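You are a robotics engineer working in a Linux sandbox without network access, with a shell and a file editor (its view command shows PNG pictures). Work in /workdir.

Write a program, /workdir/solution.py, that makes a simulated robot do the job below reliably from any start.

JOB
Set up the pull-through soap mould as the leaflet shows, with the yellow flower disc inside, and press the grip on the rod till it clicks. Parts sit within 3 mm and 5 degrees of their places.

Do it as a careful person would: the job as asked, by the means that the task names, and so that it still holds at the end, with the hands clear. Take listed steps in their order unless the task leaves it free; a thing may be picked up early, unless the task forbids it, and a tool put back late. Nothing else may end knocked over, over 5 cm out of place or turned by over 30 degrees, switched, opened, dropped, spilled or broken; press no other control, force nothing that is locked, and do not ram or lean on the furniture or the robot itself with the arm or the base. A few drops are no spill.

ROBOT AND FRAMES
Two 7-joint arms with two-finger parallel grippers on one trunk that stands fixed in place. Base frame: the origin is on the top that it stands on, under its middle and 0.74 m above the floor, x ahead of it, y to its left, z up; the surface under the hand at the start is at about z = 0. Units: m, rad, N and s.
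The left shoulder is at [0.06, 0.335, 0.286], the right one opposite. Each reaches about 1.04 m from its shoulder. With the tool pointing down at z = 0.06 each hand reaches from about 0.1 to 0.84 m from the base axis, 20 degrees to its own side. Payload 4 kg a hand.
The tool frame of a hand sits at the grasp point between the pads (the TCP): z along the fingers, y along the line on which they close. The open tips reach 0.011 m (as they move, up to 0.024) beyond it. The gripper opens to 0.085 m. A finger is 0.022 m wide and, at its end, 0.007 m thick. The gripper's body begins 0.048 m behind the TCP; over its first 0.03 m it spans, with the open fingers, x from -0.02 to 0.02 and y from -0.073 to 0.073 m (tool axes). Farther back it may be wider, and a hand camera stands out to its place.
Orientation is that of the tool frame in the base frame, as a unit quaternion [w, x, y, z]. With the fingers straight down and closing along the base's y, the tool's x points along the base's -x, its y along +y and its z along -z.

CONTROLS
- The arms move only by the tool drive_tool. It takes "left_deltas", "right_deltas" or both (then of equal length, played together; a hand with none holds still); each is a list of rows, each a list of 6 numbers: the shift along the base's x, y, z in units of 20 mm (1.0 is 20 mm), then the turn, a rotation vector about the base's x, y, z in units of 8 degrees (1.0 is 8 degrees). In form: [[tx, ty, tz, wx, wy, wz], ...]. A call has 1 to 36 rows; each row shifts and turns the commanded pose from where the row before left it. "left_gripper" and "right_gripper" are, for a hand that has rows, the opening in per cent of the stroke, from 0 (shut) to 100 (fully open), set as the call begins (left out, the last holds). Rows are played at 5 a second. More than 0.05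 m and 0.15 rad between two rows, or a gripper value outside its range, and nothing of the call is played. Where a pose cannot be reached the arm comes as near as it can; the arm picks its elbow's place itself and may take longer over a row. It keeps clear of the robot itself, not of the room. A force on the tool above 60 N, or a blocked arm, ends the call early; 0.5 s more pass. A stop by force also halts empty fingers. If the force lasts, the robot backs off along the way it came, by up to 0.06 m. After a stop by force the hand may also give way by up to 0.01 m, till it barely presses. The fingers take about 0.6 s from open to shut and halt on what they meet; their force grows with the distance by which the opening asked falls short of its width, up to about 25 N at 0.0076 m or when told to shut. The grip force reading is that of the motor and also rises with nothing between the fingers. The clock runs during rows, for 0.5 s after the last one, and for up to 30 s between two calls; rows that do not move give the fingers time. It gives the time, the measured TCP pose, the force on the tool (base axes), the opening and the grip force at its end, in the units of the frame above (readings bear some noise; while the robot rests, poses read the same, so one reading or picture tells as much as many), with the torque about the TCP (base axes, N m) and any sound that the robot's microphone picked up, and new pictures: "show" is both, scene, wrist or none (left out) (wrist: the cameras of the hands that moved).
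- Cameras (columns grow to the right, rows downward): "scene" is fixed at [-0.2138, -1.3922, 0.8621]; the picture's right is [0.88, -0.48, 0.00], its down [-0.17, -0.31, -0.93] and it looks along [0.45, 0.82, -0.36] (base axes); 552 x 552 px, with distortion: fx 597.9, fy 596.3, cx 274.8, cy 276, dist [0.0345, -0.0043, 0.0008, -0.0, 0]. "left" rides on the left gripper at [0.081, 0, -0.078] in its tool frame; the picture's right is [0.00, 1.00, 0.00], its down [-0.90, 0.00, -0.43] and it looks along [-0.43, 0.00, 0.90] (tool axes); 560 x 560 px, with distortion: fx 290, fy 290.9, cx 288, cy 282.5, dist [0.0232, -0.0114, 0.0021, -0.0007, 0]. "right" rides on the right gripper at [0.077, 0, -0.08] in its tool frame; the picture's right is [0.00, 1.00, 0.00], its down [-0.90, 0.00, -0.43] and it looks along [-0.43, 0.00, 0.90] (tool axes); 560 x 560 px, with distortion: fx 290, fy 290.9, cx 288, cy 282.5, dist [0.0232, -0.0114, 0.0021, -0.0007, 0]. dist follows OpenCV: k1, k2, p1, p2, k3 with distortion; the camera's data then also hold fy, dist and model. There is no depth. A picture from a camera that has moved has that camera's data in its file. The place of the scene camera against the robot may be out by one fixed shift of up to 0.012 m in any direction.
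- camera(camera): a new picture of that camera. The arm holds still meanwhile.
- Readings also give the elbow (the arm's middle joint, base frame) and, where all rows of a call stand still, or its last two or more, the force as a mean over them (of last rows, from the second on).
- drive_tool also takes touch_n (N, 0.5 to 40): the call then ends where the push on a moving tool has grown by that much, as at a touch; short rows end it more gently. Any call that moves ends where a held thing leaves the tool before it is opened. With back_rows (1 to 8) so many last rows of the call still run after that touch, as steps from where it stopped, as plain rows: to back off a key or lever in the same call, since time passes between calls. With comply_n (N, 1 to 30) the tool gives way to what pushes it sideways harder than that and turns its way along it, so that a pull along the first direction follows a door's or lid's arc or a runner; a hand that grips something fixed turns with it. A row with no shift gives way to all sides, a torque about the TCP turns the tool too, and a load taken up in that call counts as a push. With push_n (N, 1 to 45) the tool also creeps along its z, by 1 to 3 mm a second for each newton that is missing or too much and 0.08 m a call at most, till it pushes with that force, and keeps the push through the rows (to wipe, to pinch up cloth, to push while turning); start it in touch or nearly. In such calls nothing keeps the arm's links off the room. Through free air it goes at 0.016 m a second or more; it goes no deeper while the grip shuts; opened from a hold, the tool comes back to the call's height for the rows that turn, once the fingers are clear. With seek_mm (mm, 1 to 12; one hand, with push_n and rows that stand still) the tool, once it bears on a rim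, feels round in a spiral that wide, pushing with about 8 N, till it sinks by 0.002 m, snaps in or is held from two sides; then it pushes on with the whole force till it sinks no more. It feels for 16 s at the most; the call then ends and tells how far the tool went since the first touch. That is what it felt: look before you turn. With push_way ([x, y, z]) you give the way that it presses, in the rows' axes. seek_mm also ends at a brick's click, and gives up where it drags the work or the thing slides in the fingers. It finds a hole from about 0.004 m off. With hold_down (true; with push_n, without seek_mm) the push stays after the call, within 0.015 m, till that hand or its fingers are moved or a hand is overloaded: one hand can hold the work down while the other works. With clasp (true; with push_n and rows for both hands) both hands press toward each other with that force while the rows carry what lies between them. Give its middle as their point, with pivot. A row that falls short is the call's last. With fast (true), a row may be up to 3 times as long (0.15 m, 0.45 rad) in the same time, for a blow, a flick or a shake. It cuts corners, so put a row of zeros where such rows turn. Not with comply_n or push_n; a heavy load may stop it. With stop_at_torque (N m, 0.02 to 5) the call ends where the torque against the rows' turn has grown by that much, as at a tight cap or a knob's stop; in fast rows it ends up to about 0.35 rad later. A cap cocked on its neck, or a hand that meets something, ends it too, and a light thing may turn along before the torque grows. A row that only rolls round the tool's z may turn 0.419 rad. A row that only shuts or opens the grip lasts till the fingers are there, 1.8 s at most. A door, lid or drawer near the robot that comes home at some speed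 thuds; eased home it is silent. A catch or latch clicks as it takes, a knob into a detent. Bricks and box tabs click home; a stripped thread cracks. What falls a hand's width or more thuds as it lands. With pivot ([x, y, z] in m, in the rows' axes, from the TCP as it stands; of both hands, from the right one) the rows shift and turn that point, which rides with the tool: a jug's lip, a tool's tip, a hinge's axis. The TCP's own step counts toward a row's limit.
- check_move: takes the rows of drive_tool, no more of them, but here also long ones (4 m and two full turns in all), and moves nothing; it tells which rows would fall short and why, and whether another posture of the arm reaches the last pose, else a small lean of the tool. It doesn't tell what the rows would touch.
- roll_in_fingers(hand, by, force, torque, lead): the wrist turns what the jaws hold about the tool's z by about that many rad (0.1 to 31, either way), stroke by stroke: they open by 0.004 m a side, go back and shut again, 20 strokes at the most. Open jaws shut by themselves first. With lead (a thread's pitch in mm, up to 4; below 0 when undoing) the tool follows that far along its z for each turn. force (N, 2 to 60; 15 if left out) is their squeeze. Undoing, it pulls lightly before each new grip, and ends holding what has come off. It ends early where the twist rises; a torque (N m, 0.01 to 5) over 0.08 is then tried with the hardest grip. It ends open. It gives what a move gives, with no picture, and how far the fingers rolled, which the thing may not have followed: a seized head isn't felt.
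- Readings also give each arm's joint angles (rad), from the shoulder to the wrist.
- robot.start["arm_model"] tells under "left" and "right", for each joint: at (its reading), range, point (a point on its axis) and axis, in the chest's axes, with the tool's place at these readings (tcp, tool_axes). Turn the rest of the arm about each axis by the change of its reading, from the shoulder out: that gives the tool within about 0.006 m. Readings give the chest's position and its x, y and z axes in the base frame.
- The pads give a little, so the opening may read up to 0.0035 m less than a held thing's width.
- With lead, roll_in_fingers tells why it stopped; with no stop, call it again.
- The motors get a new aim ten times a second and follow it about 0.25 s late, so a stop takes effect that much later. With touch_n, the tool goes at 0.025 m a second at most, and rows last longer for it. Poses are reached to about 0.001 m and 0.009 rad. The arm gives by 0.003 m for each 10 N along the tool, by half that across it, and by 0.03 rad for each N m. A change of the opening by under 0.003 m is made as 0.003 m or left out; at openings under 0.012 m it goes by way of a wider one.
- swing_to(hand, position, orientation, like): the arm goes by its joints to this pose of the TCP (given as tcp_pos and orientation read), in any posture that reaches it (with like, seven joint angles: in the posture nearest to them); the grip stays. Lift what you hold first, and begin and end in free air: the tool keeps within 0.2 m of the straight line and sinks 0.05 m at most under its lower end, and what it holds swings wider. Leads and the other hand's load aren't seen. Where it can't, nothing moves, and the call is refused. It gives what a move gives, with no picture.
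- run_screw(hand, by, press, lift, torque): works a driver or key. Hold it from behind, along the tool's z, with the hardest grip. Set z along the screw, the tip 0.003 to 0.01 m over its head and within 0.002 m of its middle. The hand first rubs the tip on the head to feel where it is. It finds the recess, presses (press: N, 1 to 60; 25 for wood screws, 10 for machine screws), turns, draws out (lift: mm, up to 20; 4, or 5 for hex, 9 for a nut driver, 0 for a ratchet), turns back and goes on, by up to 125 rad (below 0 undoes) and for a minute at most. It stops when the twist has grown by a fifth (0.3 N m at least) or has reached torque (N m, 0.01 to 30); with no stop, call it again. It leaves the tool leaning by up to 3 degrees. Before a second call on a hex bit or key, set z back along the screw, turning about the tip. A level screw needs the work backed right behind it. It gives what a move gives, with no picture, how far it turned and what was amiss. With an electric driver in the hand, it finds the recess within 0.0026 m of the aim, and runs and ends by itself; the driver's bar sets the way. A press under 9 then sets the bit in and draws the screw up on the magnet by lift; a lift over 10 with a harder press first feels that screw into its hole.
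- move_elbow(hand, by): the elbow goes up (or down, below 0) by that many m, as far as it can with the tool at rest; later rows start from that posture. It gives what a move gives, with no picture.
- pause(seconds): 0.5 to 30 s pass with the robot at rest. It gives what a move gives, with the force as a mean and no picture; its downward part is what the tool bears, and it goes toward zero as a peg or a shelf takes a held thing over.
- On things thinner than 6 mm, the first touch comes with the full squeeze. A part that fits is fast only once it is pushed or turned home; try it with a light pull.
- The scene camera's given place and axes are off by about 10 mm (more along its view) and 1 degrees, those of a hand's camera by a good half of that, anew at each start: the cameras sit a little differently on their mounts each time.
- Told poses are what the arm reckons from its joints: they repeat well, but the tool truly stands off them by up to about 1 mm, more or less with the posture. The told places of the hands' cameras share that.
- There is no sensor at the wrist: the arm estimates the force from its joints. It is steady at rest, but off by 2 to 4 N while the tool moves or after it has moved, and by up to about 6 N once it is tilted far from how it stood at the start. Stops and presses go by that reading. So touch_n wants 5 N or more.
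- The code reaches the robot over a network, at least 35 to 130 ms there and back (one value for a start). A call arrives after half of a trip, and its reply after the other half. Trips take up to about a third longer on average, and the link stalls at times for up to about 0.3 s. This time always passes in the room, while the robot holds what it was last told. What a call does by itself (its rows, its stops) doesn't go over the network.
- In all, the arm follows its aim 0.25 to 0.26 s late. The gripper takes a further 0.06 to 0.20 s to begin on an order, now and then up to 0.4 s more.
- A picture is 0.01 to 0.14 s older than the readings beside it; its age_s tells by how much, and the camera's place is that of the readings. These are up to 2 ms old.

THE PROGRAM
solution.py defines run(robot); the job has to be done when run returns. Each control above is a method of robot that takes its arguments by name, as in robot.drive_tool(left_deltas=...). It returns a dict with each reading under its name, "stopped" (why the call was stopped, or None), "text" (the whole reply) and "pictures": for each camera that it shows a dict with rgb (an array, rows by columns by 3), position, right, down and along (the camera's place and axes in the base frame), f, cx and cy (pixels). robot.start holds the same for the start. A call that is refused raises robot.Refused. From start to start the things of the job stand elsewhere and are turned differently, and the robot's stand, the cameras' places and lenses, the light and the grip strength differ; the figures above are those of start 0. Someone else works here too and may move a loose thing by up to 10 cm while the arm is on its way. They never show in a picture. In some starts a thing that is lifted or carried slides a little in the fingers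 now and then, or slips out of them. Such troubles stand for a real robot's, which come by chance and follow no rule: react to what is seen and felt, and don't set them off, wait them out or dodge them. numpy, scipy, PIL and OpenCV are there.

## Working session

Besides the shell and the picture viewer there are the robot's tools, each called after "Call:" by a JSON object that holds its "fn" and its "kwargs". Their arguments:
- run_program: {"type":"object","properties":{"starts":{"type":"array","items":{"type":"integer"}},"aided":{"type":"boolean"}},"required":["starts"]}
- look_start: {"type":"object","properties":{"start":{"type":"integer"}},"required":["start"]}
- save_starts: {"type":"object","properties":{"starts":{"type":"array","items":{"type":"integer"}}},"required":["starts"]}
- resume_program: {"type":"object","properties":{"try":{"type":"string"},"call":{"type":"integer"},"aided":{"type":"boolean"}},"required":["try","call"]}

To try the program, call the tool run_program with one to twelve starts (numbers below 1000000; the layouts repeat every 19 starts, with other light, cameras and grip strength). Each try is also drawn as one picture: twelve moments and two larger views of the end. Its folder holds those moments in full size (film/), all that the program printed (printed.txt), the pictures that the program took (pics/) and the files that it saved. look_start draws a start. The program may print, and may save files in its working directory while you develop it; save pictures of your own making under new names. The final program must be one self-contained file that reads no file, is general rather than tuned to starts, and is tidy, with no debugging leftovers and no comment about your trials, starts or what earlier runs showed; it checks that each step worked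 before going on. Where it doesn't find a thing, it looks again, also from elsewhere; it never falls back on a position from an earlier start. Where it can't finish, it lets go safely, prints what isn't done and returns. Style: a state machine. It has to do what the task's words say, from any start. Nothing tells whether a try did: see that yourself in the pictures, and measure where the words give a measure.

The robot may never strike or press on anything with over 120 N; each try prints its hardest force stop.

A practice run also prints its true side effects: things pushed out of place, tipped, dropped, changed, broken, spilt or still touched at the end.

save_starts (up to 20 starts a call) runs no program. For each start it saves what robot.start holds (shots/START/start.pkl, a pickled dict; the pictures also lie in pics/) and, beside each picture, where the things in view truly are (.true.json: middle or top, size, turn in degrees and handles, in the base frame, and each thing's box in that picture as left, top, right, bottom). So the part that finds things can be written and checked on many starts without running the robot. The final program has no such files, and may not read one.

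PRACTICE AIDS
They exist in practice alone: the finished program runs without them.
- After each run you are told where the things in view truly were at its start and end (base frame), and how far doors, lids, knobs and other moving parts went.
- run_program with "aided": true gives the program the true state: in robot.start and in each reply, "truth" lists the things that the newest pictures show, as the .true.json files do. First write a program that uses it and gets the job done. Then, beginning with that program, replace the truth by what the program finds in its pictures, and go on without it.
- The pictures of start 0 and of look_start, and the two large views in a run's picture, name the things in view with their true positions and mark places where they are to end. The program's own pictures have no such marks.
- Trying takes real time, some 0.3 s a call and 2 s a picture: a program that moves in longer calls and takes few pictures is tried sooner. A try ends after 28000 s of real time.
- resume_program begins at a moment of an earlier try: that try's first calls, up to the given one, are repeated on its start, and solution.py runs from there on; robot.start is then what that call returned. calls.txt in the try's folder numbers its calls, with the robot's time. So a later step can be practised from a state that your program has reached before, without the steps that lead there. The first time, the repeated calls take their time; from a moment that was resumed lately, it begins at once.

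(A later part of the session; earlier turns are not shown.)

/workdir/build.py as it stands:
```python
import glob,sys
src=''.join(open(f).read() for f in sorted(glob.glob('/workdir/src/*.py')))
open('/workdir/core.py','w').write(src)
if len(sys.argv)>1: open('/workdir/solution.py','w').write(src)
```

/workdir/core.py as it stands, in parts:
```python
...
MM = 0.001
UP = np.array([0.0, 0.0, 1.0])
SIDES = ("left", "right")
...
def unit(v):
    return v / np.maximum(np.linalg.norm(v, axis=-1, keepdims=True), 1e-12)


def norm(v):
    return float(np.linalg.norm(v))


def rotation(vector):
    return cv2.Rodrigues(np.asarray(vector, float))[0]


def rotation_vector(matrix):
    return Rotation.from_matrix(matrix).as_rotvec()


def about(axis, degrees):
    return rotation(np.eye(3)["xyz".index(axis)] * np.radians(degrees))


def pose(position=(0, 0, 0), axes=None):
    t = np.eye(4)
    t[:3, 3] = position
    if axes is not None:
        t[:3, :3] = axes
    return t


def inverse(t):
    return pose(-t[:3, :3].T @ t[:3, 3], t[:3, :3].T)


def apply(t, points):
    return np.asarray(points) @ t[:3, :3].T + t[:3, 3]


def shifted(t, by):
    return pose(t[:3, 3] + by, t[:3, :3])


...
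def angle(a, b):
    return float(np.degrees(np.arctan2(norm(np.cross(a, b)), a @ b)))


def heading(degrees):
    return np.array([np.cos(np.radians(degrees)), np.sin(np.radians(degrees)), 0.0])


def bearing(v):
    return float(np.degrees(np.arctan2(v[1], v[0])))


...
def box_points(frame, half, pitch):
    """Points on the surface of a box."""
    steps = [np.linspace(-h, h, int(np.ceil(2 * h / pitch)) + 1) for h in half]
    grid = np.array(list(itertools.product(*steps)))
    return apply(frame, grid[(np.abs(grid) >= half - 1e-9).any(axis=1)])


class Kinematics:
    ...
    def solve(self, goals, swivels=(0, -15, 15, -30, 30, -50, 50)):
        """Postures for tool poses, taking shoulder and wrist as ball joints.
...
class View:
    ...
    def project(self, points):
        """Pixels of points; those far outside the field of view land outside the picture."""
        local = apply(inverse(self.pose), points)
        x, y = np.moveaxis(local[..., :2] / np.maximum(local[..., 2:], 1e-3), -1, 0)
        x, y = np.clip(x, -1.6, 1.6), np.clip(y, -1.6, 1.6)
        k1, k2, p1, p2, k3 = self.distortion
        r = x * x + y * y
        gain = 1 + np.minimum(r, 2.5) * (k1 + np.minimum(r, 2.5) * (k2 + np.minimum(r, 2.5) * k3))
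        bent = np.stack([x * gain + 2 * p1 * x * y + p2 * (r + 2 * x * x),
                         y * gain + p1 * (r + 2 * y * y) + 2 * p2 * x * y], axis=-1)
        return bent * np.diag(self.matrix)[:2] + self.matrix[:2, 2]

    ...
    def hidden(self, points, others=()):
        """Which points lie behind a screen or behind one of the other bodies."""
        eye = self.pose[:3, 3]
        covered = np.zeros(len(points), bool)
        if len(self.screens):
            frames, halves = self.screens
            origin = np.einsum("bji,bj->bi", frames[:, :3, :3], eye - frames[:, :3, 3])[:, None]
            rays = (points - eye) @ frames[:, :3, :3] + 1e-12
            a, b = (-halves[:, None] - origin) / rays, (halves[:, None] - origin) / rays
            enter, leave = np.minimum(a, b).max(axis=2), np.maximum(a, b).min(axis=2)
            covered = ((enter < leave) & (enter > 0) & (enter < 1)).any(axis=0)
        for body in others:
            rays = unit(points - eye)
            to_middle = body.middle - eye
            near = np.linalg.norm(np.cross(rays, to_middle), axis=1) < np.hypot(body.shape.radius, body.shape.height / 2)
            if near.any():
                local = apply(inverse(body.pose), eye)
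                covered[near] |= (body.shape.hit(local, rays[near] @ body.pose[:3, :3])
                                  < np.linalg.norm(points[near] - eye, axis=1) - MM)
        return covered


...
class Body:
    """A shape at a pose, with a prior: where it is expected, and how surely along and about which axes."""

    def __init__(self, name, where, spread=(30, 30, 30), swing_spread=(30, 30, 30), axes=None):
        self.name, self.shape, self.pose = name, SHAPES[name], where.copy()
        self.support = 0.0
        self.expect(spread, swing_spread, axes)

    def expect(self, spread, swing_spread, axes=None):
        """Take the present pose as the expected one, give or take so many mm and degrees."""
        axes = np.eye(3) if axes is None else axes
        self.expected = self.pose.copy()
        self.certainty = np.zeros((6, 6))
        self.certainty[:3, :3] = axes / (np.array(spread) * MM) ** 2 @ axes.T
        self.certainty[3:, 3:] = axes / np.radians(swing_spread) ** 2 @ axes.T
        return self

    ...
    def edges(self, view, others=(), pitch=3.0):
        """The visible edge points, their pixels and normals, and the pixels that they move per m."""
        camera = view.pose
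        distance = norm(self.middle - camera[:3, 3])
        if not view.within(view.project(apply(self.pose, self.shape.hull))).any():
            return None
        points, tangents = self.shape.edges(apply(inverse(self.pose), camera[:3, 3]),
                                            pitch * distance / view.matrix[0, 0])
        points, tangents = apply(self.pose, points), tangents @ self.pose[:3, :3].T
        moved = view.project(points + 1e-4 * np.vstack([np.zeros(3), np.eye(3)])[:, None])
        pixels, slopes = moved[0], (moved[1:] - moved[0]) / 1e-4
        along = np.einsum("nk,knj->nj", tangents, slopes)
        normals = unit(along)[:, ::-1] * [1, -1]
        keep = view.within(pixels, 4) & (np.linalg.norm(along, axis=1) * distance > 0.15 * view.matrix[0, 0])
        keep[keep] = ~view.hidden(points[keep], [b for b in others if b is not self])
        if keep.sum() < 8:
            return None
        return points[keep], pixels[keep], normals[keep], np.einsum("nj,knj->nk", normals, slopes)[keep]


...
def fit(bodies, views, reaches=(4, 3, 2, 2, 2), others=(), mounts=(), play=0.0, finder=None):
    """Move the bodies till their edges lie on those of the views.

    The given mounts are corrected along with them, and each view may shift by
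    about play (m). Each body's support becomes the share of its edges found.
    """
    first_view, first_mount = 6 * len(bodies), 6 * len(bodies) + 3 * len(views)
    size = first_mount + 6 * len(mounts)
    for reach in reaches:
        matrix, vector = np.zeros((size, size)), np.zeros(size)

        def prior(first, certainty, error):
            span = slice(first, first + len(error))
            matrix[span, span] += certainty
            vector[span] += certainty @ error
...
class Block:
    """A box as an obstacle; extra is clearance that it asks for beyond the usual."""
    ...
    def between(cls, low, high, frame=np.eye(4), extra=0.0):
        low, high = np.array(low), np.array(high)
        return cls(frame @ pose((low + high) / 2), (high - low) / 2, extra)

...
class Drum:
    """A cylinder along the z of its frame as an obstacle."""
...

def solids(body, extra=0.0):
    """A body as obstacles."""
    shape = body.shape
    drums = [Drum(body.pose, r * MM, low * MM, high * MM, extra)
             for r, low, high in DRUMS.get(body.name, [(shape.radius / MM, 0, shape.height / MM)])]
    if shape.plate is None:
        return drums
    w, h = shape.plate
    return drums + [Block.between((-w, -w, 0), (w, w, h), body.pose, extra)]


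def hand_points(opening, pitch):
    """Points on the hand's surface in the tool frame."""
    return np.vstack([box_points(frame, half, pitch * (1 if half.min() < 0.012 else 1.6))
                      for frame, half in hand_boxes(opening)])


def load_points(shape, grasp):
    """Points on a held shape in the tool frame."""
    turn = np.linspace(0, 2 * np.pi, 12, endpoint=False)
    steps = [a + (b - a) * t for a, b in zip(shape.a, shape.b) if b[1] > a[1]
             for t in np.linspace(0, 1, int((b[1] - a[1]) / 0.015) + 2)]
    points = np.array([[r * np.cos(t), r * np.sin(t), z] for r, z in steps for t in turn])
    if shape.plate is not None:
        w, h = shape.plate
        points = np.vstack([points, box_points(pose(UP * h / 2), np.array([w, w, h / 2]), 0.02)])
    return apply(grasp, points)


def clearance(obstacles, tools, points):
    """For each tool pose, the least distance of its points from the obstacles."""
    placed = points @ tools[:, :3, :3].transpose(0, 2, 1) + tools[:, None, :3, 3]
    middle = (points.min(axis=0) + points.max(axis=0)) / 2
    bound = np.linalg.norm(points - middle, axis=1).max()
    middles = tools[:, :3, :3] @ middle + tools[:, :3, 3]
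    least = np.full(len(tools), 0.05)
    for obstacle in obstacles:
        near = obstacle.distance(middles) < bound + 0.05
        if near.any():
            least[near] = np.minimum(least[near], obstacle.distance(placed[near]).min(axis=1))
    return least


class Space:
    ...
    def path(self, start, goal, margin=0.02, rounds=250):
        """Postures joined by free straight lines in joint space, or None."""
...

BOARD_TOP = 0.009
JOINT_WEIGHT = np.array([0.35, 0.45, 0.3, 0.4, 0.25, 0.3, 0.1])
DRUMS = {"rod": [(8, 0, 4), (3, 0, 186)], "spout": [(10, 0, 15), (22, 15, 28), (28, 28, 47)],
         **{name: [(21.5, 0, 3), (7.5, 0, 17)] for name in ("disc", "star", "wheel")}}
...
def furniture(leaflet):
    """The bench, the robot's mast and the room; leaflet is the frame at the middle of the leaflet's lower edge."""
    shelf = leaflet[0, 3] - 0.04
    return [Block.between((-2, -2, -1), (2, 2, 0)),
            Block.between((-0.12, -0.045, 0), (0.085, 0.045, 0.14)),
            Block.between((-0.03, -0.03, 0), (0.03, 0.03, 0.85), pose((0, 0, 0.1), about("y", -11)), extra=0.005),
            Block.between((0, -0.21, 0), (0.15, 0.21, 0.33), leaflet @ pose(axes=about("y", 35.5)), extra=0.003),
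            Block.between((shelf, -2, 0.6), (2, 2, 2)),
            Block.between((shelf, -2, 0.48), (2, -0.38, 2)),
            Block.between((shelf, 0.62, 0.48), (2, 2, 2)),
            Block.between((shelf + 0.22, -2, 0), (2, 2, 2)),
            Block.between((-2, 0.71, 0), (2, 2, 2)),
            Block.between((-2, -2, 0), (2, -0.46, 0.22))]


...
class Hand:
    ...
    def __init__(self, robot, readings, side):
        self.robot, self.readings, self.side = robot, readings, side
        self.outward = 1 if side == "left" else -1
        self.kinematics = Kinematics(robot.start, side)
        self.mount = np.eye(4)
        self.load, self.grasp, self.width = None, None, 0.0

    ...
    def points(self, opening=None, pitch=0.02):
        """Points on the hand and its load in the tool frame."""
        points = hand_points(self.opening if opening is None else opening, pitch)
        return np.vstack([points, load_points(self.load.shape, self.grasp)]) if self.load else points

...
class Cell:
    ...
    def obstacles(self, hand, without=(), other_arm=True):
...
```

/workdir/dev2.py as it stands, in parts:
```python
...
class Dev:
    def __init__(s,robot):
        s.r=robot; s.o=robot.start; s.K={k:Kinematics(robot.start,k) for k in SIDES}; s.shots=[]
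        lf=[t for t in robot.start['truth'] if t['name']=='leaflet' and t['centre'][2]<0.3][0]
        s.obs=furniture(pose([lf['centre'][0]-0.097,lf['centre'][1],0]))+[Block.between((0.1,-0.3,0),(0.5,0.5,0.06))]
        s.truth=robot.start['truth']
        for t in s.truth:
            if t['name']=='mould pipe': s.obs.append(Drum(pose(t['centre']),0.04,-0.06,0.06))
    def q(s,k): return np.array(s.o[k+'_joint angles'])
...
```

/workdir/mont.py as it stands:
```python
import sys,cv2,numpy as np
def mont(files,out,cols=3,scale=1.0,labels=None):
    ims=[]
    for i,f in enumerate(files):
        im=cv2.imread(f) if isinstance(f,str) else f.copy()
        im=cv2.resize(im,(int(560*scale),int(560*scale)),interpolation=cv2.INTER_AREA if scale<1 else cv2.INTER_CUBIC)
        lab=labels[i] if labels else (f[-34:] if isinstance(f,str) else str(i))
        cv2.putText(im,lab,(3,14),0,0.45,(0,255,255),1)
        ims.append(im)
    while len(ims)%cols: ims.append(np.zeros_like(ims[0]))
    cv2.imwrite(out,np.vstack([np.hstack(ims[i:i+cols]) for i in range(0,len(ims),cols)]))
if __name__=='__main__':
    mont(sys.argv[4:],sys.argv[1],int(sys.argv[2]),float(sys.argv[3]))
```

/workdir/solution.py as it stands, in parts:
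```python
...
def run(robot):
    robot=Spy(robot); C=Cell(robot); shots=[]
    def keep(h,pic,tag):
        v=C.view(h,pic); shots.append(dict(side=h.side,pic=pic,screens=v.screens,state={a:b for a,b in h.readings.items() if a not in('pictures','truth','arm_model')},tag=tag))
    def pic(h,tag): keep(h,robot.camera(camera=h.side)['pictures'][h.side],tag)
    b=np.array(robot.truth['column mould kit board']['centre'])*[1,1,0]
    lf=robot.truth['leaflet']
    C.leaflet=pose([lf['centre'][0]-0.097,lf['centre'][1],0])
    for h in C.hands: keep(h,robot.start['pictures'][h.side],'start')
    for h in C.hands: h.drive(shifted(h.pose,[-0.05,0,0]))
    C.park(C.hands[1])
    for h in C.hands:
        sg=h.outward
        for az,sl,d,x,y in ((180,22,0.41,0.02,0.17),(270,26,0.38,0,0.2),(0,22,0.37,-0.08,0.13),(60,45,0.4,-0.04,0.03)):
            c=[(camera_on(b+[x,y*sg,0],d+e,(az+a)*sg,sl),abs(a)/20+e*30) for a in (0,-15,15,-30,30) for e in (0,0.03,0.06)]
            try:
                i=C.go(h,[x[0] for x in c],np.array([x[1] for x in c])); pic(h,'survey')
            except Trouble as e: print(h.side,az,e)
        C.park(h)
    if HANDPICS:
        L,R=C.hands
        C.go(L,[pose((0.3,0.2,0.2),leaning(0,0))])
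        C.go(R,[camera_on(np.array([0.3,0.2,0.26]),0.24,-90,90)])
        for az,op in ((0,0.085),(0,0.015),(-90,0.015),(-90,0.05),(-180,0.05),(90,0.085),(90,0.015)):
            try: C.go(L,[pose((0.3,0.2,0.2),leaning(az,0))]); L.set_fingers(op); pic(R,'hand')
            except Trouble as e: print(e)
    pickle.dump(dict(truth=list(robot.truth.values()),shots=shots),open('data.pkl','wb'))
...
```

View /workdir/v/a.png

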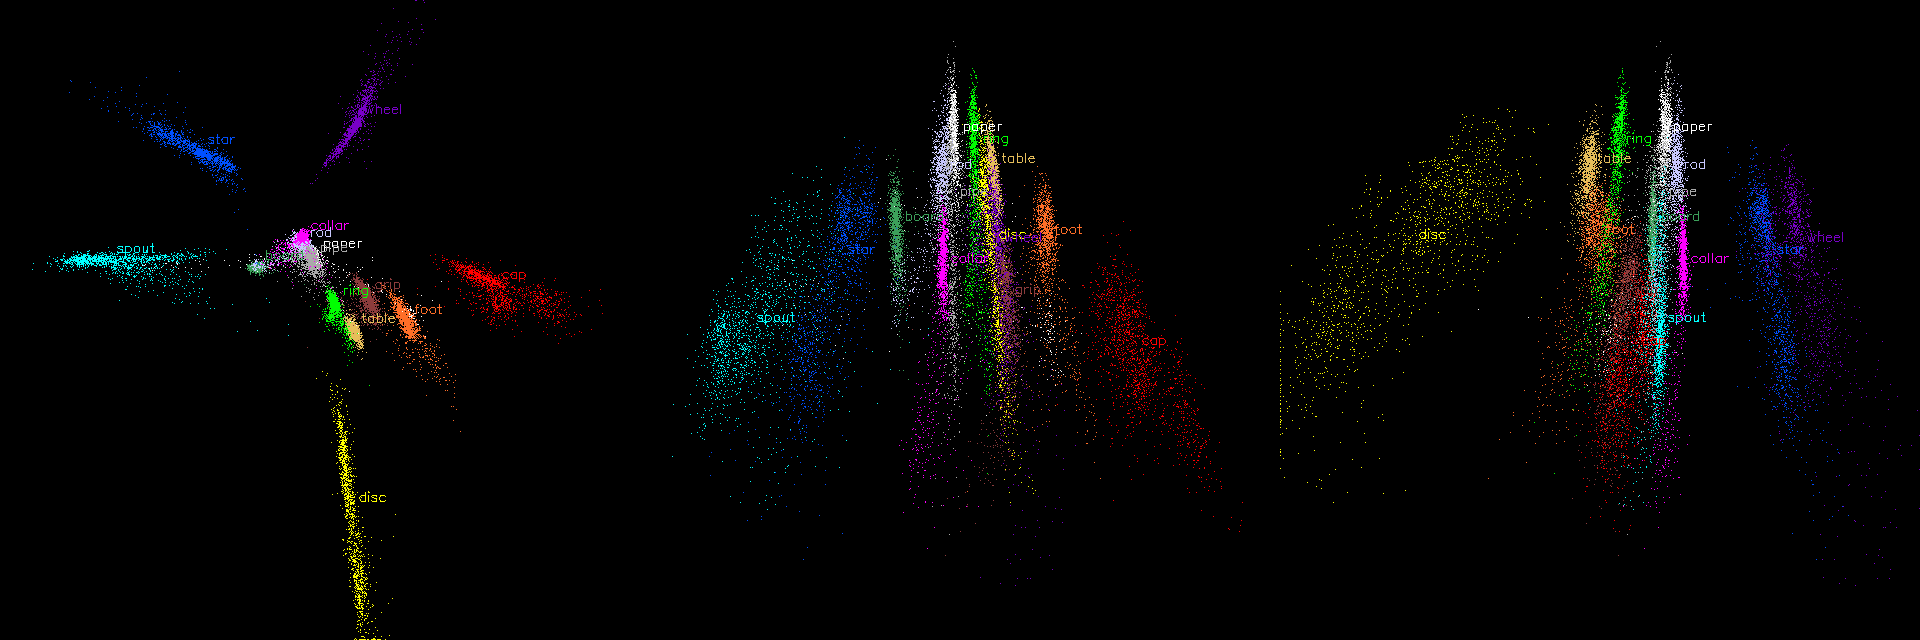

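```bash
cd /workdir && cat > src/b_shapes.py <<'E'


# ----------------------------------------------------------------------------
# The things' shapes and colours
# ----------------------------------------------------------------------------

def box_entry(origin, rays, half):
    """The multiple of each ray at which it enters a box about zero; infinite where it misses."""
    a, b = (-half - origin) / (rays + 1e-12), (half - origin) / (rays + 1e-12)
    enter, leave = np.minimum(a, b).max(axis=-1), np.maximum(a, b).min(axis=-1)
    return np.where((enter < leave) & (enter > 0), enter, np.inf)


class Shape:
    """A solid turned about z from outlines of (radius, height), and a plate between two corners; all in mm."""

    def __init__(self, *outlines, plate=None):
        rings = [np.array(o, float) * MM for o in outlines] or [np.zeros((0, 2))]
        self.a = np.vstack(rings)
        self.b = np.vstack([np.roll(r, -1, axis=0) for r in rings])
        self.plate = None if plate is None else np.array(plate) * MM
        self.skin = self.surface(0.015, 12)
        self.height, self.radius = self.skin[:, 2].max(), np.hypot(*self.skin[:, :2].T).max()

    def surface(self, pitch, spokes, inset=0.0):
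        """Points on the outer walls and the plate, so many m inside them."""
        ring = np.array([heading(a) for a in np.arange(spokes) * 360 / spokes])
        points = [ring * (r - min(inset, r)) + z * UP for a, b in zip(self.a, self.b) if b[1] > a[1]
                  for r, z in np.linspace(a, b, int((b[1] - a[1]) / pitch) + 2)]
        if self.plate is not None:
            half = np.ptp(self.plate, axis=0) / 2
            points.append(box_points(pose(self.plate.mean(axis=0)), np.maximum(half - inset, 0), max(pitch, half.max() / 6)))
        return np.vstack(points)

    def hit(self, origin, rays):
        """The least multiple of each ray from the origin that meets the solid."""
        (r0, z0), (r1, z1) = self.a.T, self.b.T
        dr, dz = r1 - r0, z1 - z0
        flat = np.abs(dz) < 1e-9
        slope = dr / np.where(flat, 1, dz)
        at_origin = r0 + slope * (origin[2] - z0)
        d = rays[:, :, None]
        a = d[:, 0] ** 2 + d[:, 1] ** 2 - (slope * d[:, 2]) ** 2
        b = origin[0] * d[:, 0] + origin[1] * d[:, 1] - at_origin * slope * d[:, 2]
        c = origin[0] ** 2 + origin[1] ** 2 - at_origin ** 2
        with np.errstate(invalid="ignore", divide="ignore"):
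            root = np.sqrt(b * b - a * c)
            t = np.where(flat, (z0 - origin[2]) / d[:, 2], np.stack([(-b - root) / a, (-b + root) / a]))
            share = np.where(flat, (np.hypot(origin[0] + t * d[:, 0], origin[1] + t * d[:, 1]) - r0) / dr,
                             (origin[2] + t * d[:, 2] - z0) / dz)
        first = np.where((share >= 0) & (share <= 1) & (t > 0), t, np.inf).min(axis=(0, 2), initial=np.inf)
        if self.plate is not None:
            first = np.minimum(first, box_entry(origin - self.plate.mean(axis=0), rays, np.ptp(self.plate, axis=0) / 2))
        return first

    def edges(self, eye, pitch):
        """Points and tangents of the creases and contours that an eye at this place sees."""
        points, tangents = [], []

        def line(u, v):
            n = int(norm(v - u) / pitch)
            points.append(u + (v - u) * ((np.arange(n) + 0.5) / max(n, 1))[:, None])
            tangents.append(np.tile(unit(v - u), (n, 1)))

        for (r, z), (r1, z1) in zip(self.a, self.b):
            if r > 0:
                t = np.linspace(0, 2 * np.pi, max(8, int(2 * np.pi * r / pitch)), endpoint=False)
                points.append(np.stack([r * np.cos(t), r * np.sin(t), np.full(len(t), z)], axis=1))
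                tangents.append(np.stack([-np.sin(t), np.cos(t), 0 * t], axis=1))
            if z1 > z:
                cosine = (r + (r1 - r) / (z1 - z) * (eye[2] - z)) / max(np.hypot(*eye[:2]), 1e-9)
                for side in (-1, 1) if abs(cosine) < 1 else ():
                    out = heading(bearing(eye) + side * np.degrees(np.arccos(cosine)))
                    line(r * out + z * UP, r1 * out + z1 * UP)
        if self.plate is not None:
            for u, v in itertools.combinations(np.array(list(itertools.product(*self.plate.T))), 2):
                if (u == v).sum() == 2:
                    line(u, v)
        points, tangents = np.vstack(points), np.vstack(tangents)
        distance = np.linalg.norm(points - eye, axis=1)
        seen = self.hit(eye, (points - eye) / distance[:, None]) > distance - 0.3 * MM
        return points[seen], tangents[seen]


DISC = Shape([(3.4, 0), (7.5, 0), (7.5, 17), (3.4, 17)], [(19.2, 0), (21.5, 0), (21.5, 3), (19.2, 3)])
SHAPES = {
    "foot": Shape([(0, 26), (29.5, 26), (30.6, 38), (42.3, 38), (42.3, 26), (0, 25)][::-1],
                  plate=[(-55, -55, 4), (55, 55, 26)]),
    "cap": Shape([(0, 0), (28.4, 0), (28.5, 28), (26.6, 28), (25.5, 7), (8.6, 7), (8.6, 3.5), (0, 3.5)]),
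    "rod": Shape([(0, 0), (7.8, 0), (8, 4), (3, 4), (3, 183.7), (1.7, 186), (0, 186)]),
    "disc": DISC,
    "pipe": Shape([(22.5, 0), (24.9, 0), (24.9, 120), (22.5, 120)]),
    "collar": Shape([(26, 0), (28.7, 0), (28.7, 17), (11.7, 17), (10.4, 13), (26, 13)]),
    "spout": Shape([(7.5, 0), (10, 0), (10, 16.5), (14.9, 16.5), (28, 37.6), (28, 47), (26, 47), (26, 38), (7.5, 16.5)]),
    "grip": Shape([(4.5, 0), (8, 0), (11, 12), (11, 21), (8, 25), (0, 25), (0, 15), (3.2, 15), (3.2, 2)]),
    "star": DISC,
    "wheel": DISC,
    "ring": Shape([(10.7, 0), (18.4, 0), (18.4, 16), (10.7, 16)]),
    "board": Shape(plate=[(-130, -290, 8.6), (130, 290, 9)]),
    "leaflet": Shape(plate=[(0, -210, 0), (0.4, 210, 325)]),
}
BOARD_TOP = 0.009
LEAFLET_SLOPE = 35.5

# Each colour is a stretch in (log red/green, log blue/green), with its width and its range of log brightness.
COLOURS = {
    "foot": ((0.36, -0.23), (0.65, -0.6), 0.05, (3, 6)),
    "cap": ((0.62, -0.1), (1.3, -0.3), 0.1, (2, 6)),
    "rod": ((-0.01, 0.0), (-0.07, -0.04), 0.04, (4.1, 6)),
    "disc": ((0.14, -0.65), (0.27, -1.9), 0.09, (3, 6)),
    "pipe": ((0.0, -0.05), (0.06, -0.14), 0.04, (3.4, 6)),
    "collar": ((-0.01, 0.01), (-0.06, -0.02), 0.03, (2, 4.65)),
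    "spout": ((-0.5, -0.1), (-1.3, -0.1), 0.09, (2, 6)),
    "grip": ((0.22, -0.16), (0.28, -0.27), 0.03, (3, 4.55)),
    "star": ((-0.28, 0.2), (-0.9, 0.6), 0.09, (3, 6)),
    "wheel": ((0.08, 0.25), (0.4, 0.8), 0.09, (3, 6)),
    "ring": ((0.1, -0.22), (0.12, -0.28), 0.025, (3.8, 6)),
    "board": ((-0.235, -0.1), (-0.205, -0.1), 0.04, (3.5, 6)),
    "leaflet": ((0.0, -0.04), (0.04, -0.08), 0.04, (4.5, 6)),
}
E
cat > src/c_fit.py <<'E'


# ----------------------------------------------------------------------------
# Pictures, and fitting shapes to their edges
# ----------------------------------------------------------------------------

class Lens:
    """What a camera's data leave out: how it truly sits on its mount, and its colour cast."""

    def __init__(self):
        self.mount, self.cast = np.eye(4), np.zeros(2)


class View:
    """A hand camera's picture; screens are the poses and half sizes of boxes that hide things."""

    def __init__(self, picture, lens, screens):
        self.image = picture["rgb"].astype(np.float32)
        axes = np.stack([picture[k] for k in ("right", "down", "along")], axis=1)
        self.told = pose(picture["position"], Rotation.from_matrix(axes).as_matrix())
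        self.matrix = np.array([[picture["f"], 0, picture["cx"]], [0, picture["fy"], picture["cy"]], [0, 0, 1]])
        self.distortion = np.array(picture["dist"], float)
        self.lens, self.screens, self.shift = lens, screens, np.zeros(3)
        logs = np.log(cv2.GaussianBlur(self.image, (0, 0), 0.8) + 8)
        self.tint, self.brightness = logs[..., ::2] - logs[..., 1:2], logs.mean(axis=2)
        self.likenesses = {}

    @property
    def pose(self):
        return shifted(self.told @ self.lens.mount, self.shift)

    def project(self, points):
        """Pixels of points; those far outside the field of view land outside the picture."""
        local = apply(inverse(self.pose), points)
        x, y = np.moveaxis(np.clip(local[..., :2] / np.maximum(local[..., 2:], 1e-6), -1.6, 1.6), -1, 0)
        k1, k2, p1, p2, k3 = self.distortion
        r = x * x + y * y
        gain = 1 + np.minimum(r, 2.5) * (k1 + np.minimum(r, 2.5) * (k2 + np.minimum(r, 2.5) * k3))
        bent = np.stack([x * gain + 2 * p1 * x * y + p2 * (r + 2 * x * x),
                         y * gain + p1 * (r + 2 * y * y) + 2 * p2 * x * y], axis=-1)
        return bent * np.diag(self.matrix)[:2] + self.matrix[:2, 2]

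    def rays(self, pixels):
        flat = cv2.undistortPoints(np.array(pixels, float).reshape(-1, 1, 2), self.matrix, self.distortion)[:, 0]
        return unit(np.c_[flat, np.ones(len(flat))]) @ self.pose[:3, :3].T

    def within(self, pixels, margin=0):
        return ((pixels >= margin) & (pixels <= np.array(self.image.shape[1::-1]) - 1 - margin)).all(axis=-1)

    def hidden(self, points, others=()):
        """Which points lie behind a screen or behind one of the other bodies."""
        eye = self.pose[:3, 3]
        rays, distance = unit(points - eye), np.linalg.norm(points - eye, axis=1)
        covered = np.zeros(len(points), bool)

        def passing(middle, radius):
            return np.flatnonzero(rays @ (middle - eye) >= np.sqrt(max(norm(middle - eye) ** 2 - radius ** 2, 0))
                                  - 9 * (norm(middle - eye) < radius))

        for frame, half in zip(*self.screens):
            near = passing(frame[:3, 3], norm(half))
            if len(near):
                covered[near] |= box_entry((eye - frame[:3, 3]) @ frame[:3, :3], rays[near] @ frame[:3, :3], half) < distance[near]
        for body in others:
            near = passing(body.middle, np.hypot(body.shape.radius, body.shape.height / 2))
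            if len(near):
                covered[near] |= body.shape.hit(apply(inverse(body.pose), eye), rays[near] @ body.pose[:3, :3]) < distance[near] - MM
        return covered

    def likeness(self, name):
        """How much each pixel has the thing's colour, from 0 to 1."""
        if name not in self.likenesses:
            a, b, width, (darkest, brightest) = (np.array(v, np.float32) for v in COLOURS[name])
            offset = self.tint - (self.lens.cast + a).astype(np.float32)
            share = np.clip(offset @ (b - a) / ((b - a) @ (b - a)), 0, 1)
            square = ((offset - share[..., None] * (b - a)) ** 2).sum(axis=2) / (width ** 2 + 2 * np.exp(-2 * self.brightness))
            beyond = np.maximum(np.maximum(darkest - self.brightness, self.brightness - brightest), 0) / 0.15
            self.likenesses[name] = np.minimum(1.3 * np.exp(-(square + beyond ** 2) / 2), 1)
        return self.likenesses[name]

    def balance(self):
        """Take the camera's colour cast from the kit's board, if enough of it shows."""
        green = np.mean(COLOURS["board"][:2], axis=0)
        pixels = np.mgrid[0:self.image.shape[1]:4, 0:self.image.shape[0]:4].reshape(2, -1).T
        below = self.rays(pixels)[:, 2] < -0.8
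        tints, cast = self.tint[pixels[below, 1], pixels[below, 0]] - green, np.zeros(2)
        for width in (0.15, 0.08, 0.05):
            near = np.linalg.norm(tints - cast, axis=1) < width
            if near.sum() < 300:
                return
            cast = np.median(tints[near], axis=0)
        self.lens.cast = cast


def sample(image, pixels):
    flat = pixels.reshape(len(pixels), -1, 2).astype(np.float32)
    values = cv2.remap(image, flat, None, cv2.INTER_LINEAR, borderMode=cv2.BORDER_REPLICATE)
    return values.reshape(pixels.shape[:-1] + image.shape[2:])


class Body:
    """A shape at a pose, with a prior: where it is expected, and how surely along and about which axes."""

    def __init__(self, name, where, spread=(30, 30, 30), swing_spread=(30, 30, 30), axes=None):
        self.name, self.shape, self.pose = name, SHAPES[name], where.copy()
        self.support, self.seen = 0.0, 0
        self.expect(spread, swing_spread, axes)

    def expect(self, spread, swing_spread, axes=None):
        """Take the present pose as the expected one, give or take so many mm and degrees."""
        axes = np.eye(3) if axes is None else axes
        self.expected = self.pose.copy()
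        self.certainty = np.zeros((6, 6))
        self.certainty[:3, :3] = axes / (np.array(spread) * MM) ** 2 @ axes.T
        self.certainty[3:, 3:] = axes / np.radians(swing_spread) ** 2 @ axes.T
        return self

    @property
    def place(self):
        return self.pose[:3, 3]

    @property
    def axis(self):
        return self.pose[:3, 2]

    @property
    def tilt(self):
        return angle(self.axis, UP)

    @property
    def middle(self):
        return self.at(self.shape.height / 2)

    def at(self, height):
        return self.place + height * self.axis

    def edges(self, view, others=(), pitch=3.0):
        """The visible edge points, their pixels and normals, and the pixels that they move per m."""
        eye = view.pose[:3, 3]
        distance = norm(self.middle - eye)
        if not view.within(view.project(apply(self.pose, self.shape.skin))).any():
            return None
        points, tangents = self.shape.edges(apply(inverse(self.pose), eye), pitch * distance / view.matrix[0, 0])
        points, tangents = apply(self.pose, points), tangents @ self.pose[:3, :3].T
        moved = view.project(points + 1e-4 * np.vstack([np.zeros(3), np.eye(3)])[:, None])
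        pixels, slopes = moved[0], (moved[1:] - moved[0]) / 1e-4
        along = np.einsum("nk,knj->nj", tangents, slopes)
        normals = unit(along)[:, ::-1] * [1, -1]
        keep = view.within(pixels, 4) & (np.linalg.norm(along, axis=1) * distance > 0.15 * view.matrix[0, 0])
        keep[keep] = ~view.hidden(points[keep], [b for b in others if b.name != self.name])
        if keep.sum() < 8:
            return None
        return points[keep], pixels[keep], normals[keep], np.einsum("nj,knj->nk", normals, slopes)[keep]

    def match(self, view, pixels, normals, reach):
        """Along each normal, the offset in pixels of the picture's matching edge, and its weight from 0 to 1.

        An edge has to show the body's colour on the sides where the body lies.
        With a long reach, all points first vote on a common shift.
        """
        steps = np.arange(-reach - 2, reach + 2.01, 0.5)
        line = pixels[:, None] + normals[:, None] * steps[:, None]
        aside = (normals[:, ::-1] * [1, -1])[:, None, None] * np.array([-1.2, 0, 1.2])[:, None]
        colours = sample(view.image, line[:, :, None] + aside).mean(axis=2)
        slope = np.linalg.norm(colours[:, 4:-2] - colours[:, 2:-4], axis=2) / (25 + colours.mean(axis=(1, 2)))[:, None]
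        before, here, after = slope[:, :-2], slope[:, 1:-1], slope[:, 2:]
        steps = steps[4:-4]

        like = sample(view.likeness(self.name), line)
        rays = view.rays(np.vstack([pixels - 1.5 * normals, pixels + 1.5 * normals])) @ self.pose[:3, :3]
        inside = np.isfinite(self.shape.hit(apply(inverse(self.pose), view.pose[:3, 3]), rays)).reshape(2, -1, 1)
        like = np.stack([np.maximum(like[:, :-8], like[:, 1:-7]), np.maximum(like[:, 8:], like[:, 7:-1])])
        agreement = np.where(inside, 0.3 + 0.7 * like, 1 - 0.7 * like).prod(axis=0)
        clear = np.where((here >= before) & (here > after), np.clip((here - 0.015) / 0.07, 0, 1), 0) * agreement

        common = np.zeros(len(pixels))
        if reach > 3:
            shifts = np.mgrid[-reach:reach + 1, -reach:reach + 1].reshape(2, -1).T
            shifts = shifts[np.linalg.norm(shifts, axis=1) <= reach]
            blurred = cv2.blur(cv2.dilate(clear, np.ones((1, 3))), (3, 1))
            columns = np.round(2 * (normals @ shifts.T + reach)).astype(int)
            votes = np.take_along_axis(blurred, columns, axis=1).sum(axis=0)
            common = normals @ shifts[np.argmax(votes * (1 - 0.2 * np.linalg.norm(shifts, axis=1) / reach))]
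        window = min(reach, 3)
        merit = clear * (0.15 + here) * np.exp(-((steps - common[:, None]) / window) ** 2)
        best = np.arange(len(pixels)), merit.argmax(axis=1)
        bend = np.minimum(before[best] - 2 * here[best] + after[best], -1e-9)
        offset = steps[best[1]] + np.clip(0.25 * (before[best] - after[best]) / bend, -0.25, 0.25)
        return offset, clear[best] / (1 + ((offset - common) / (0.35 * window)) ** 2)


def fit(bodies, views, reaches=(5, 3, 2, 2), others=(), lenses=(), play=0.0):
    """Move the bodies till their edges lie on those of the views.

    The mounts of the given lenses are corrected along with them, and each view
    may shift by about play (m). Each body's support becomes the share of its
    visible edges that was found.
    """
    first_view, first_mount = 6 * len(bodies), 6 * len(bodies) + 3 * len(views)
    size = first_mount + 6 * len(lenses)
    for reach in reaches:
        matrix, vector = np.zeros((size, size)), np.zeros(size)

        def prior(first, certainty, error):
            span = slice(first, first + len(error))
            matrix[span, span] += certainty
            vector[span] += certainty @ error

        for i, body in enumerate(bodies):
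            prior(6 * i, body.certainty, np.r_[body.expected[:3, 3] - body.place,
                                               rotation_vector(body.expected[:3, :3] @ body.pose[:3, :3].T)])
            found = [np.zeros(0)]
            for j, view in enumerate(views):
                edges = body.edges(view, [*bodies, *others], 3 if reach <= 3 else 4.5)
                if edges is None:
                    continue
                points, pixels, normals, slopes = edges
                offset, weight = body.match(view, pixels, normals, reach)
                found.append(weight)
                weight = weight * weight.mean()
                columns = [np.arange(6) + 6 * i, np.arange(3) + first_view + 3 * j]
                blocks = [slopes, np.cross(points - body.place, slopes), -slopes]
                if view.lens in lenses:
                    camera = view.pose
                    columns.append(np.arange(6) + first_mount + 6 * lenses.index(view.lens))
                    blocks += [-slopes @ camera[:3, :3], -np.cross(points - camera[:3, 3], slopes) @ camera[:3, :3]]
                columns, jacobian = np.concatenate(columns), np.hstack(blocks)
                matrix[np.ix_(columns, columns)] += jacobian.T * weight @ jacobian
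                vector[columns] += jacobian.T @ (weight * offset)
            found = np.concatenate(found)
            body.support, body.seen = found.sum() / max(len(found), 20), len(found)
        for j, view in enumerate(views):
            prior(first_view + 3 * j, np.eye(3) / max(play, 1e-6) ** 2, -view.shift * (play > 0))
        for k, lens in enumerate(lenses):
            prior(first_mount + 6 * k, np.diag(1 / np.repeat([6 * MM, 0.012], 3) ** 2),
                  -np.r_[lens.mount[:3, 3], rotation_vector(lens.mount[:3, :3])])
        step = np.linalg.solve(matrix, vector)
        for i, body in enumerate(bodies):
            body.pose = pose(body.place + step[6 * i:6 * i + 3], rotation(step[6 * i + 3:6 * i + 6]) @ body.pose[:3, :3])
        for j, view in enumerate(views):
            view.shift = view.shift + step[first_view + 3 * j:][:3]
        for k, lens in enumerate(lenses):
            change = step[first_mount + 6 * k:][:6]
            lens.mount = lens.mount @ pose(change[:3], rotation(change[3:]))
E
cat > src/d_find.py <<'E'


# ----------------------------------------------------------------------------
# Finding things
# ----------------------------------------------------------------------------

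BENCH = ((0.04, -0.44), (0.66, 0.68))
# The tilts, in degrees, at which each thing can come to rest.
RESTS = {"cap": (0, 90, 180), "rod": (90,), "disc": (0, 20, 135, 180), "pipe": (0, 90), "collar": (0, 20, 90, 180),
         "spout": (0, 63, 180), "grip": (0, 82, 180)}


def attitudes(name):
    """The ways in which a thing may stand or lie, in groups that look alike."""
    if name in ("board", "leaflet"):
        return [[about("z", yaw) @ about("y", LEAFLET_SLOPE * (name == "leaflet")) for yaw in range(-8, 9, 4)]]
    if name == "foot":
        return [[about("z", yaw) for yaw in range(0, 90, 10)]]
    step = {"rod": 5, "pipe": 12}.get(name, 30)
    return [[about("z", yaw) @ about("y", tilt) for yaw in range(0, 360 if tilt % 180 else 1, step)]
            for tilt in RESTS.get(name, (0,))]


def colour_maps(name, views):
    """For each view, how much each pixel speaks for the thing (1) or against it (-1); 0 where the robot is in the way."""
    maps = []
    for view in views:
        if not hasattr(view, "clear"):
            height, width = view.image.shape[:2]
            rays = view.rays(np.mgrid[2:height:4, 2:width:4][::-1].reshape(2, -1).T)
            eye = view.pose[:3, 3]
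            clear = (rays[:, 2] < -0.1) & ~view.hidden(eye + rays * ((0.03 - eye[2]) / np.minimum(rays[:, 2], -0.1))[:, None])
            view.clear = cv2.resize(clear.reshape(-1, (width + 1) // 4).astype(np.float32), (width, height))
            view.clear[[0, -1]] = view.clear[:, [0, -1]] = 0
        maps.append((2 * view.likeness(name) - 1) * view.clear)
    return maps


def guesses(name, views, count, area=BENCH):
    """Poses at which the thing's colour fills its shape in the views; so many for each way of resting."""
    shape, maps = SHAPES[name], colour_maps(name, views)
    flat = name in ("board", "leaflet")
    pitch = 0.02 if flat else 0.003 if name == "rod" else 0.005
    grid = np.mgrid[area[0][0]:area[1][0]:pitch, area[0][1]:area[1][1]:pitch, 0:1].reshape(3, -1).T
    points = shape.surface(0.012, 6, 0.003 if name == "rod" else 0.001) - UP * shape.height / 2
    points = np.unique(points.round(3), axis=0)
    spread = [cv2.dilate(m, np.ones((5, 5) if name == "rod" else (15, 15))) for m in maps]

    def votes(images, places):
        chunks = np.array_split(places, len(places) // 30000 + 1)
        return np.concatenate([sum(sample(image, view.project(chunk)).mean(axis=1) for image, view in zip(images, views))
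                               for chunk in chunks])

    found = []
    for group in attitudes(name):
        resting = 0 if name == "foot" else -((shape.skin - UP * shape.height / 2) @ group[0].T)[:, 2].min()
        heights = [shape.height / 2 * group[0][2, 2]] if flat else max(resting, 0.019 * (name == "foot")) + np.array([0.007, 0.025])
        middles = np.vstack([grid + UP * height for height in heights])
        if not flat:
            strength = votes(spread, middles[:, None])
            likely = np.argsort(-strength)[:900 if len(group) < 40 else 500]
            middles = middles[likely[strength[likely] > 0]]
        if not len(middles):
            continue
        scores = np.array([votes(maps, middles[:, None] + points @ axes.T) for axes in group])
        for _ in range(count):
            turn, place = np.unravel_index(scores.argmax(), scores.shape)
            if scores[turn, place] < -0.6 * len(views):
                break
            found.append(pose(middles[place] - group[turn][:, 2] * shape.height / 2, group[turn]))
            near = np.linalg.norm(middles - middles[place], axis=1) < max(0.02, shape.height / 4)
            alike = np.array([axes[:, 2] @ group[turn][:, 2] > 0.5 for axes in group])
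            scores[np.ix_(alike, near)] = -np.inf
    return found


def best_views(body, views, count):
    """The views that show most of the body."""
    points = apply(body.pose, body.shape.skin[::5])

    def merit(view):
        return (view.within(view.project(points), 5) & ~view.hidden(points)).mean() / norm(view.pose[:3, 3] - body.middle) ** 0.5

    return sorted(views, key=merit, reverse=True)[:count]


def find(name, views, others=(), area=BENCH):
    """The thing as the views show it, or None."""
    trials = [Body(name, where, (12, 12, 12), (15, 15, 15)) for where in guesses(name, views, 4 if name == "rod" else 2, area)]
    for reaches, kept in (((9, 5, 3), 3), ((4, 3, 2, 2), 1)):
        for body in trials:
            fit([body], best_views(body, views, 4), reaches, others)
        trials = sorted(trials, key=lambda body: -body.support)[:kept]
    return trials[0] if trials and trials[0].support > FOUND else None


FOUND = 0.35
E
python3 - <<'E'
s=open('/workdir/src/e_plan.py').read()
s=s.replace("BOARD_TOP = 0.009\n","")
a=s.index('def load_points'); b=s.index('def clearance')
s=s[:a]+s[b:]
a=s.index('def solids'); b=s.index('def hand_points')
s=s[:a]+'''def solids(body, extra=0.0):
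    """A body as obstacles."""
    shape = body.shape
    drums = [Drum(body.pose, r * MM, low * MM, high * MM, extra)
             for r, low, high in DRUMS.get(body.name, [(shape.radius / MM, 0, shape.height / MM)])]
    return drums if shape.plate is None else drums + [Block.between(*shape.plate, body.pose, extra)]


'''+s[b:]
s=s.replace('DRUMS = {"rod"','DRUMS = {"foot": [(42.3, 0, 38)], "rod"')
s=s.replace('''leaflet @ pose(axes=about("y", 35.5)), extra=0.003)''','''leaflet, extra=0.003)''')
open('/workdir/src/e_plan.py','w').write(s)
s=open('/workdir/src/f_hand.py').read()
s=s.replace("self.mount = np.eye(4)","self.lens = Lens()").replace("load_points(self.load.shape, self.grasp)","apply(self.grasp, self.load.shape.skin)")
open('/workdir/src/f_hand.py','w').write(s)
E
cat > dv.py <<'E'
from core import *
import pickle
from mont import mont
def q2R(q): return Rotation.from_quat([q[1],q[2],q[3],q[0]]).as_matrix()
NAMES={'column mould foot':'foot','mould end cap':'cap','pull rod':'rod','flower pattern disc':'disc','mould pipe':'pipe','guide collar':'collar','pouring spout':'spout','rod grip':'grip','star pattern disc':'star','wheel pattern disc':'wheel','column mould kit board':'board','leaflet':'leaflet'}
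def load2(path):
    d=pickle.load(open(path,'rb')); lenses={k:Lens() for k in SIDES}; views=[]
    for s in d['shots']:
        f,h=s['screens']; keep=h[:,1]<0.2
        views.append(View(s['pic'],lenses[s['side']],(f[keep],h[keep])))
    return d,lenses,views
def draw(view,bodies,zoom=1,crop=None,gain=1.3,size=560):
    im=cv2.convertScaleAbs(view.image[:,:,::-1],alpha=gain)
    x0=y0=0
    if crop is not None:
        c=view.project(crop); h=size/zoom/2; x0,y0=c[0]-h,c[1]-h
    M=np.array([[zoom,0,-x0*zoom],[0,zoom,-y0*zoom]],float)
    im=cv2.warpAffine(im,M,(size,size),flags=cv2.INTER_CUBIC)
    for b in bodies:
        e=b.edges(view,bodies)
        if e is None: continue
        for u in e[1]: cv2.circle(im,tuple(np.round((u-[x0,y0])*zoom*16).astype(int)),16 if zoom>1 else 8,(255,0,255),-1,cv2.LINE_AA,4)
    return im
E
python3 build.py
cat > t9.py <<'E'
from dv import *
import glob,sys,time
def one(path):
    t0=time.time(); d,lenses,views=load2(path); out=[path[9:16]]
    T={NAMES[t['name']]:t for t in d['truth']}
    for v in views[:2]: v.balance()
    B={}
    for n in('board','leaflet'):
        b=Body(n,guesses(n,views[:2],1)[0],(20,20,0.1),(.01,.01,5)); fit([b],views[:2],(20,12,6,3),play=0.008); B[n]=b
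        for v in views: v.shift=np.zeros(3)
        out.append('%s0 %s %.2f'%(n[0],np.round((b.middle-T[n]['centre'])[:2]*1000).astype(int),b.support))
    sv=views[2:]; L=list(lenses.values())
    for n in('foot','cap','star','wheel','disc'):
        g=guesses(n,sv,1)
        if g: B[n]=Body(n,g[0],(15,15,5),(5,5,10))
    fit([b for n,b in B.items() if n!='leaflet'],views,(18,12,8,5,3),lenses=L)
    t1=time.time()
    for n in('foot','cap','spout','disc','star','wheel','pipe','collar','grip','ring','rod'):
        b=find(n,sv,[x for m,x in B.items() if m not in('board','leaflet')])
        if b: B[n]=b.expect((30,30,30),(30,30,30))
        else: B.pop(n,None); out.append('MISSING '+n)
    t2=time.time()
    fit(list(B.values()),views,(4,3,2,2),lenses=L)
    for n,b in B.items():
        if n in T and n not in('board','leaflet'):
            e=(b.middle-T[n]['centre'])*1000; dt=min(abs(b.tilt-T[n]['tilt']),abs(180-b.tilt-T[n]['tilt']) if n=='pipe' else 999)
            out.append('%s %.1f/%.1f/%.2f'%(n[:2],norm(e),dt,b.support)+(' <<<<' if norm(e)>2 or dt>2.5 else ''))
    out.append('t %.0f %.0f %.0f'%(t1-t0,t2-t1,time.time()-t2))
    return ' '.join(out),dict(path=path,lenses=lenses,poses={n:b.pose for n,b in B.items()})
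if __name__=='__main__':
    from multiprocessing import Pool
    files=sorted(glob.glob('runs/01[34]_*/data.pkl'),key=lambda f:int(f.split('start')[1].split('/')[0]))
    if len(sys.argv)>1: files=[files[int(i)] for i in sys.argv[1:]]
    R=[]
    for o,r in Pool(2).imap(one,files): print(o,flush=True); R.append(r)
    if len(sys.argv)==1: pickle.dump(R,open('refs.pkl','wb'))
E
export OMP_NUM_THREADS=1 OPENBLAS_NUM_THREADS=1; time python3 t9.py 0 11 16 15
```

```text
start38 b0 [-4  0] 0.47 l0 [20 -7] 0.21 MISSING pipe MISSING ring fo 1.4/0.0/0.66 ca 2.8/178.0/0.61 <<<< st 1.1/0.8/0.47 wh 2.0/0.5/0.53 di 2.4/0.0/0.42 <<<< sp 1.4/0.4/0.55 co 1.7/0.5/0.46 gr 0.7/0.5/0.53 ro 1.4/0.2/0.44 t 3 7 1
start49 b0 [-10   4] 0.19 l0 [13 -3] 0.23 MISSING pipe MISSING ring MISSING rod fo 4.5/0.3/0.56 <<<< ca 6.4/177.5/0.57 <<<< st 5.1/0.7/0.46 <<<< wh 4.1/0.5/0.47 <<<< di 3.4/1.8/0.36 <<<< sp 1.9/0.4/0.50 co 4.4/1.3/0.49 <<<< gr 4.7/0.3/0.47 <<<< t 3 7 1
start54 b0 [-32 -33] 0.18 l0 [ 8 -3] 0.69 MISSING pipe MISSING ring fo 2.0/0.1/0.67 <<<< ca 3.1/0.5/0.57 <<<< st 3.0/0.5/0.47 <<<< wh 3.9/0.8/0.44 <<<< di 2.8/0.2/0.41 <<<< sp 0.8/0.7/0.53 co 1.4/0.8/0.52 gr 2.3/0.7/0.50 <<<< ro 2.6/0.2/0.38 <<<< t 4 7 1
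start53 b0 [-18  -3] 0.15 l0 [0 4] 0.79 MISSING pipe MISSING ring fo 1.4/0.4/0.66 ca 2.0/178.0/0.66 <<<< st 1.6/0.8/0.51 wh 2.6/0.2/0.55 <<<< di 2.5/1.5/0.45 <<<< sp 2.2/0.5/0.63 <<<< co 1.7/0.4/0.58 gr 1.2/0.3/0.53 ro 0.9/0.3/0.45 t 4 7 1
real	0m24.338s
user	0m44.422s
sys	0m3.345s
```

```bash
cd /workdir && cat > t10.py <<'E'
from dv import *
d,lenses,views=load2('runs/014_start49/data.pkl')
for v in views[:2]: v.balance()
print([l.cast for l in lenses.values()])
COL=dict(board=(90,160,60),leaflet=(255,255,255),foot=(40,110,255),cap=(0,0,255),disc=(0,255,255),pipe=(170,170,170),collar=(255,0,255),spout=(255,255,0),grip=(60,60,140),star=(255,80,0),wheel=(200,0,120),ring=(0,255,0),rod=(255,150,150))
ims=[]
for j in (0,1,2,6):
    v=views[j]; L=np.array([v.likeness(n) for n in COL]); colour_maps('cap',[v])
    ims.append((np.array(list(COL.values()))[L.argmax(0)]*(L.max(0)*(0.4+0.6*v.clear))[...,None]).astype(np.uint8))
B=[Body(n,guesses(n,views[:2],1)[0]) for n in('board','leaflet')]
print([b.middle for b in B],[t['centre'] for t in d['truth'] if NAMES[t['name']] in('board','leaflet')])
for n in('pipe','ring','rod'):
    for g in guesses(n,views[2:],1): B.append(Body(n,g)); print(n,B[-1].middle,B[-1].tilt)
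for j in (0,1,2,6): ims.append(draw(views[j],B))
mont(ims,'v/a.png',4,0.9)
E
python3 t10.py
```

```text
[array([ 0.05821511, -0.06950512]), array([ 0.04345676, -0.05005302])]
[array([0.3   , 0.1   , 0.0045]), array([0.62      , 0.06      , 0.13229377])] [[0.582, 0.063, 0.133], [0.33, 0.085, 0.018]]
pipe [0.515 0.085 0.067] 0.0
pipe [0.515  0.085  0.0319] 90.0
ring [ 0.31  -0.135  0.015] 0.0
rod [0.589 0.067 0.015] 90.0
```

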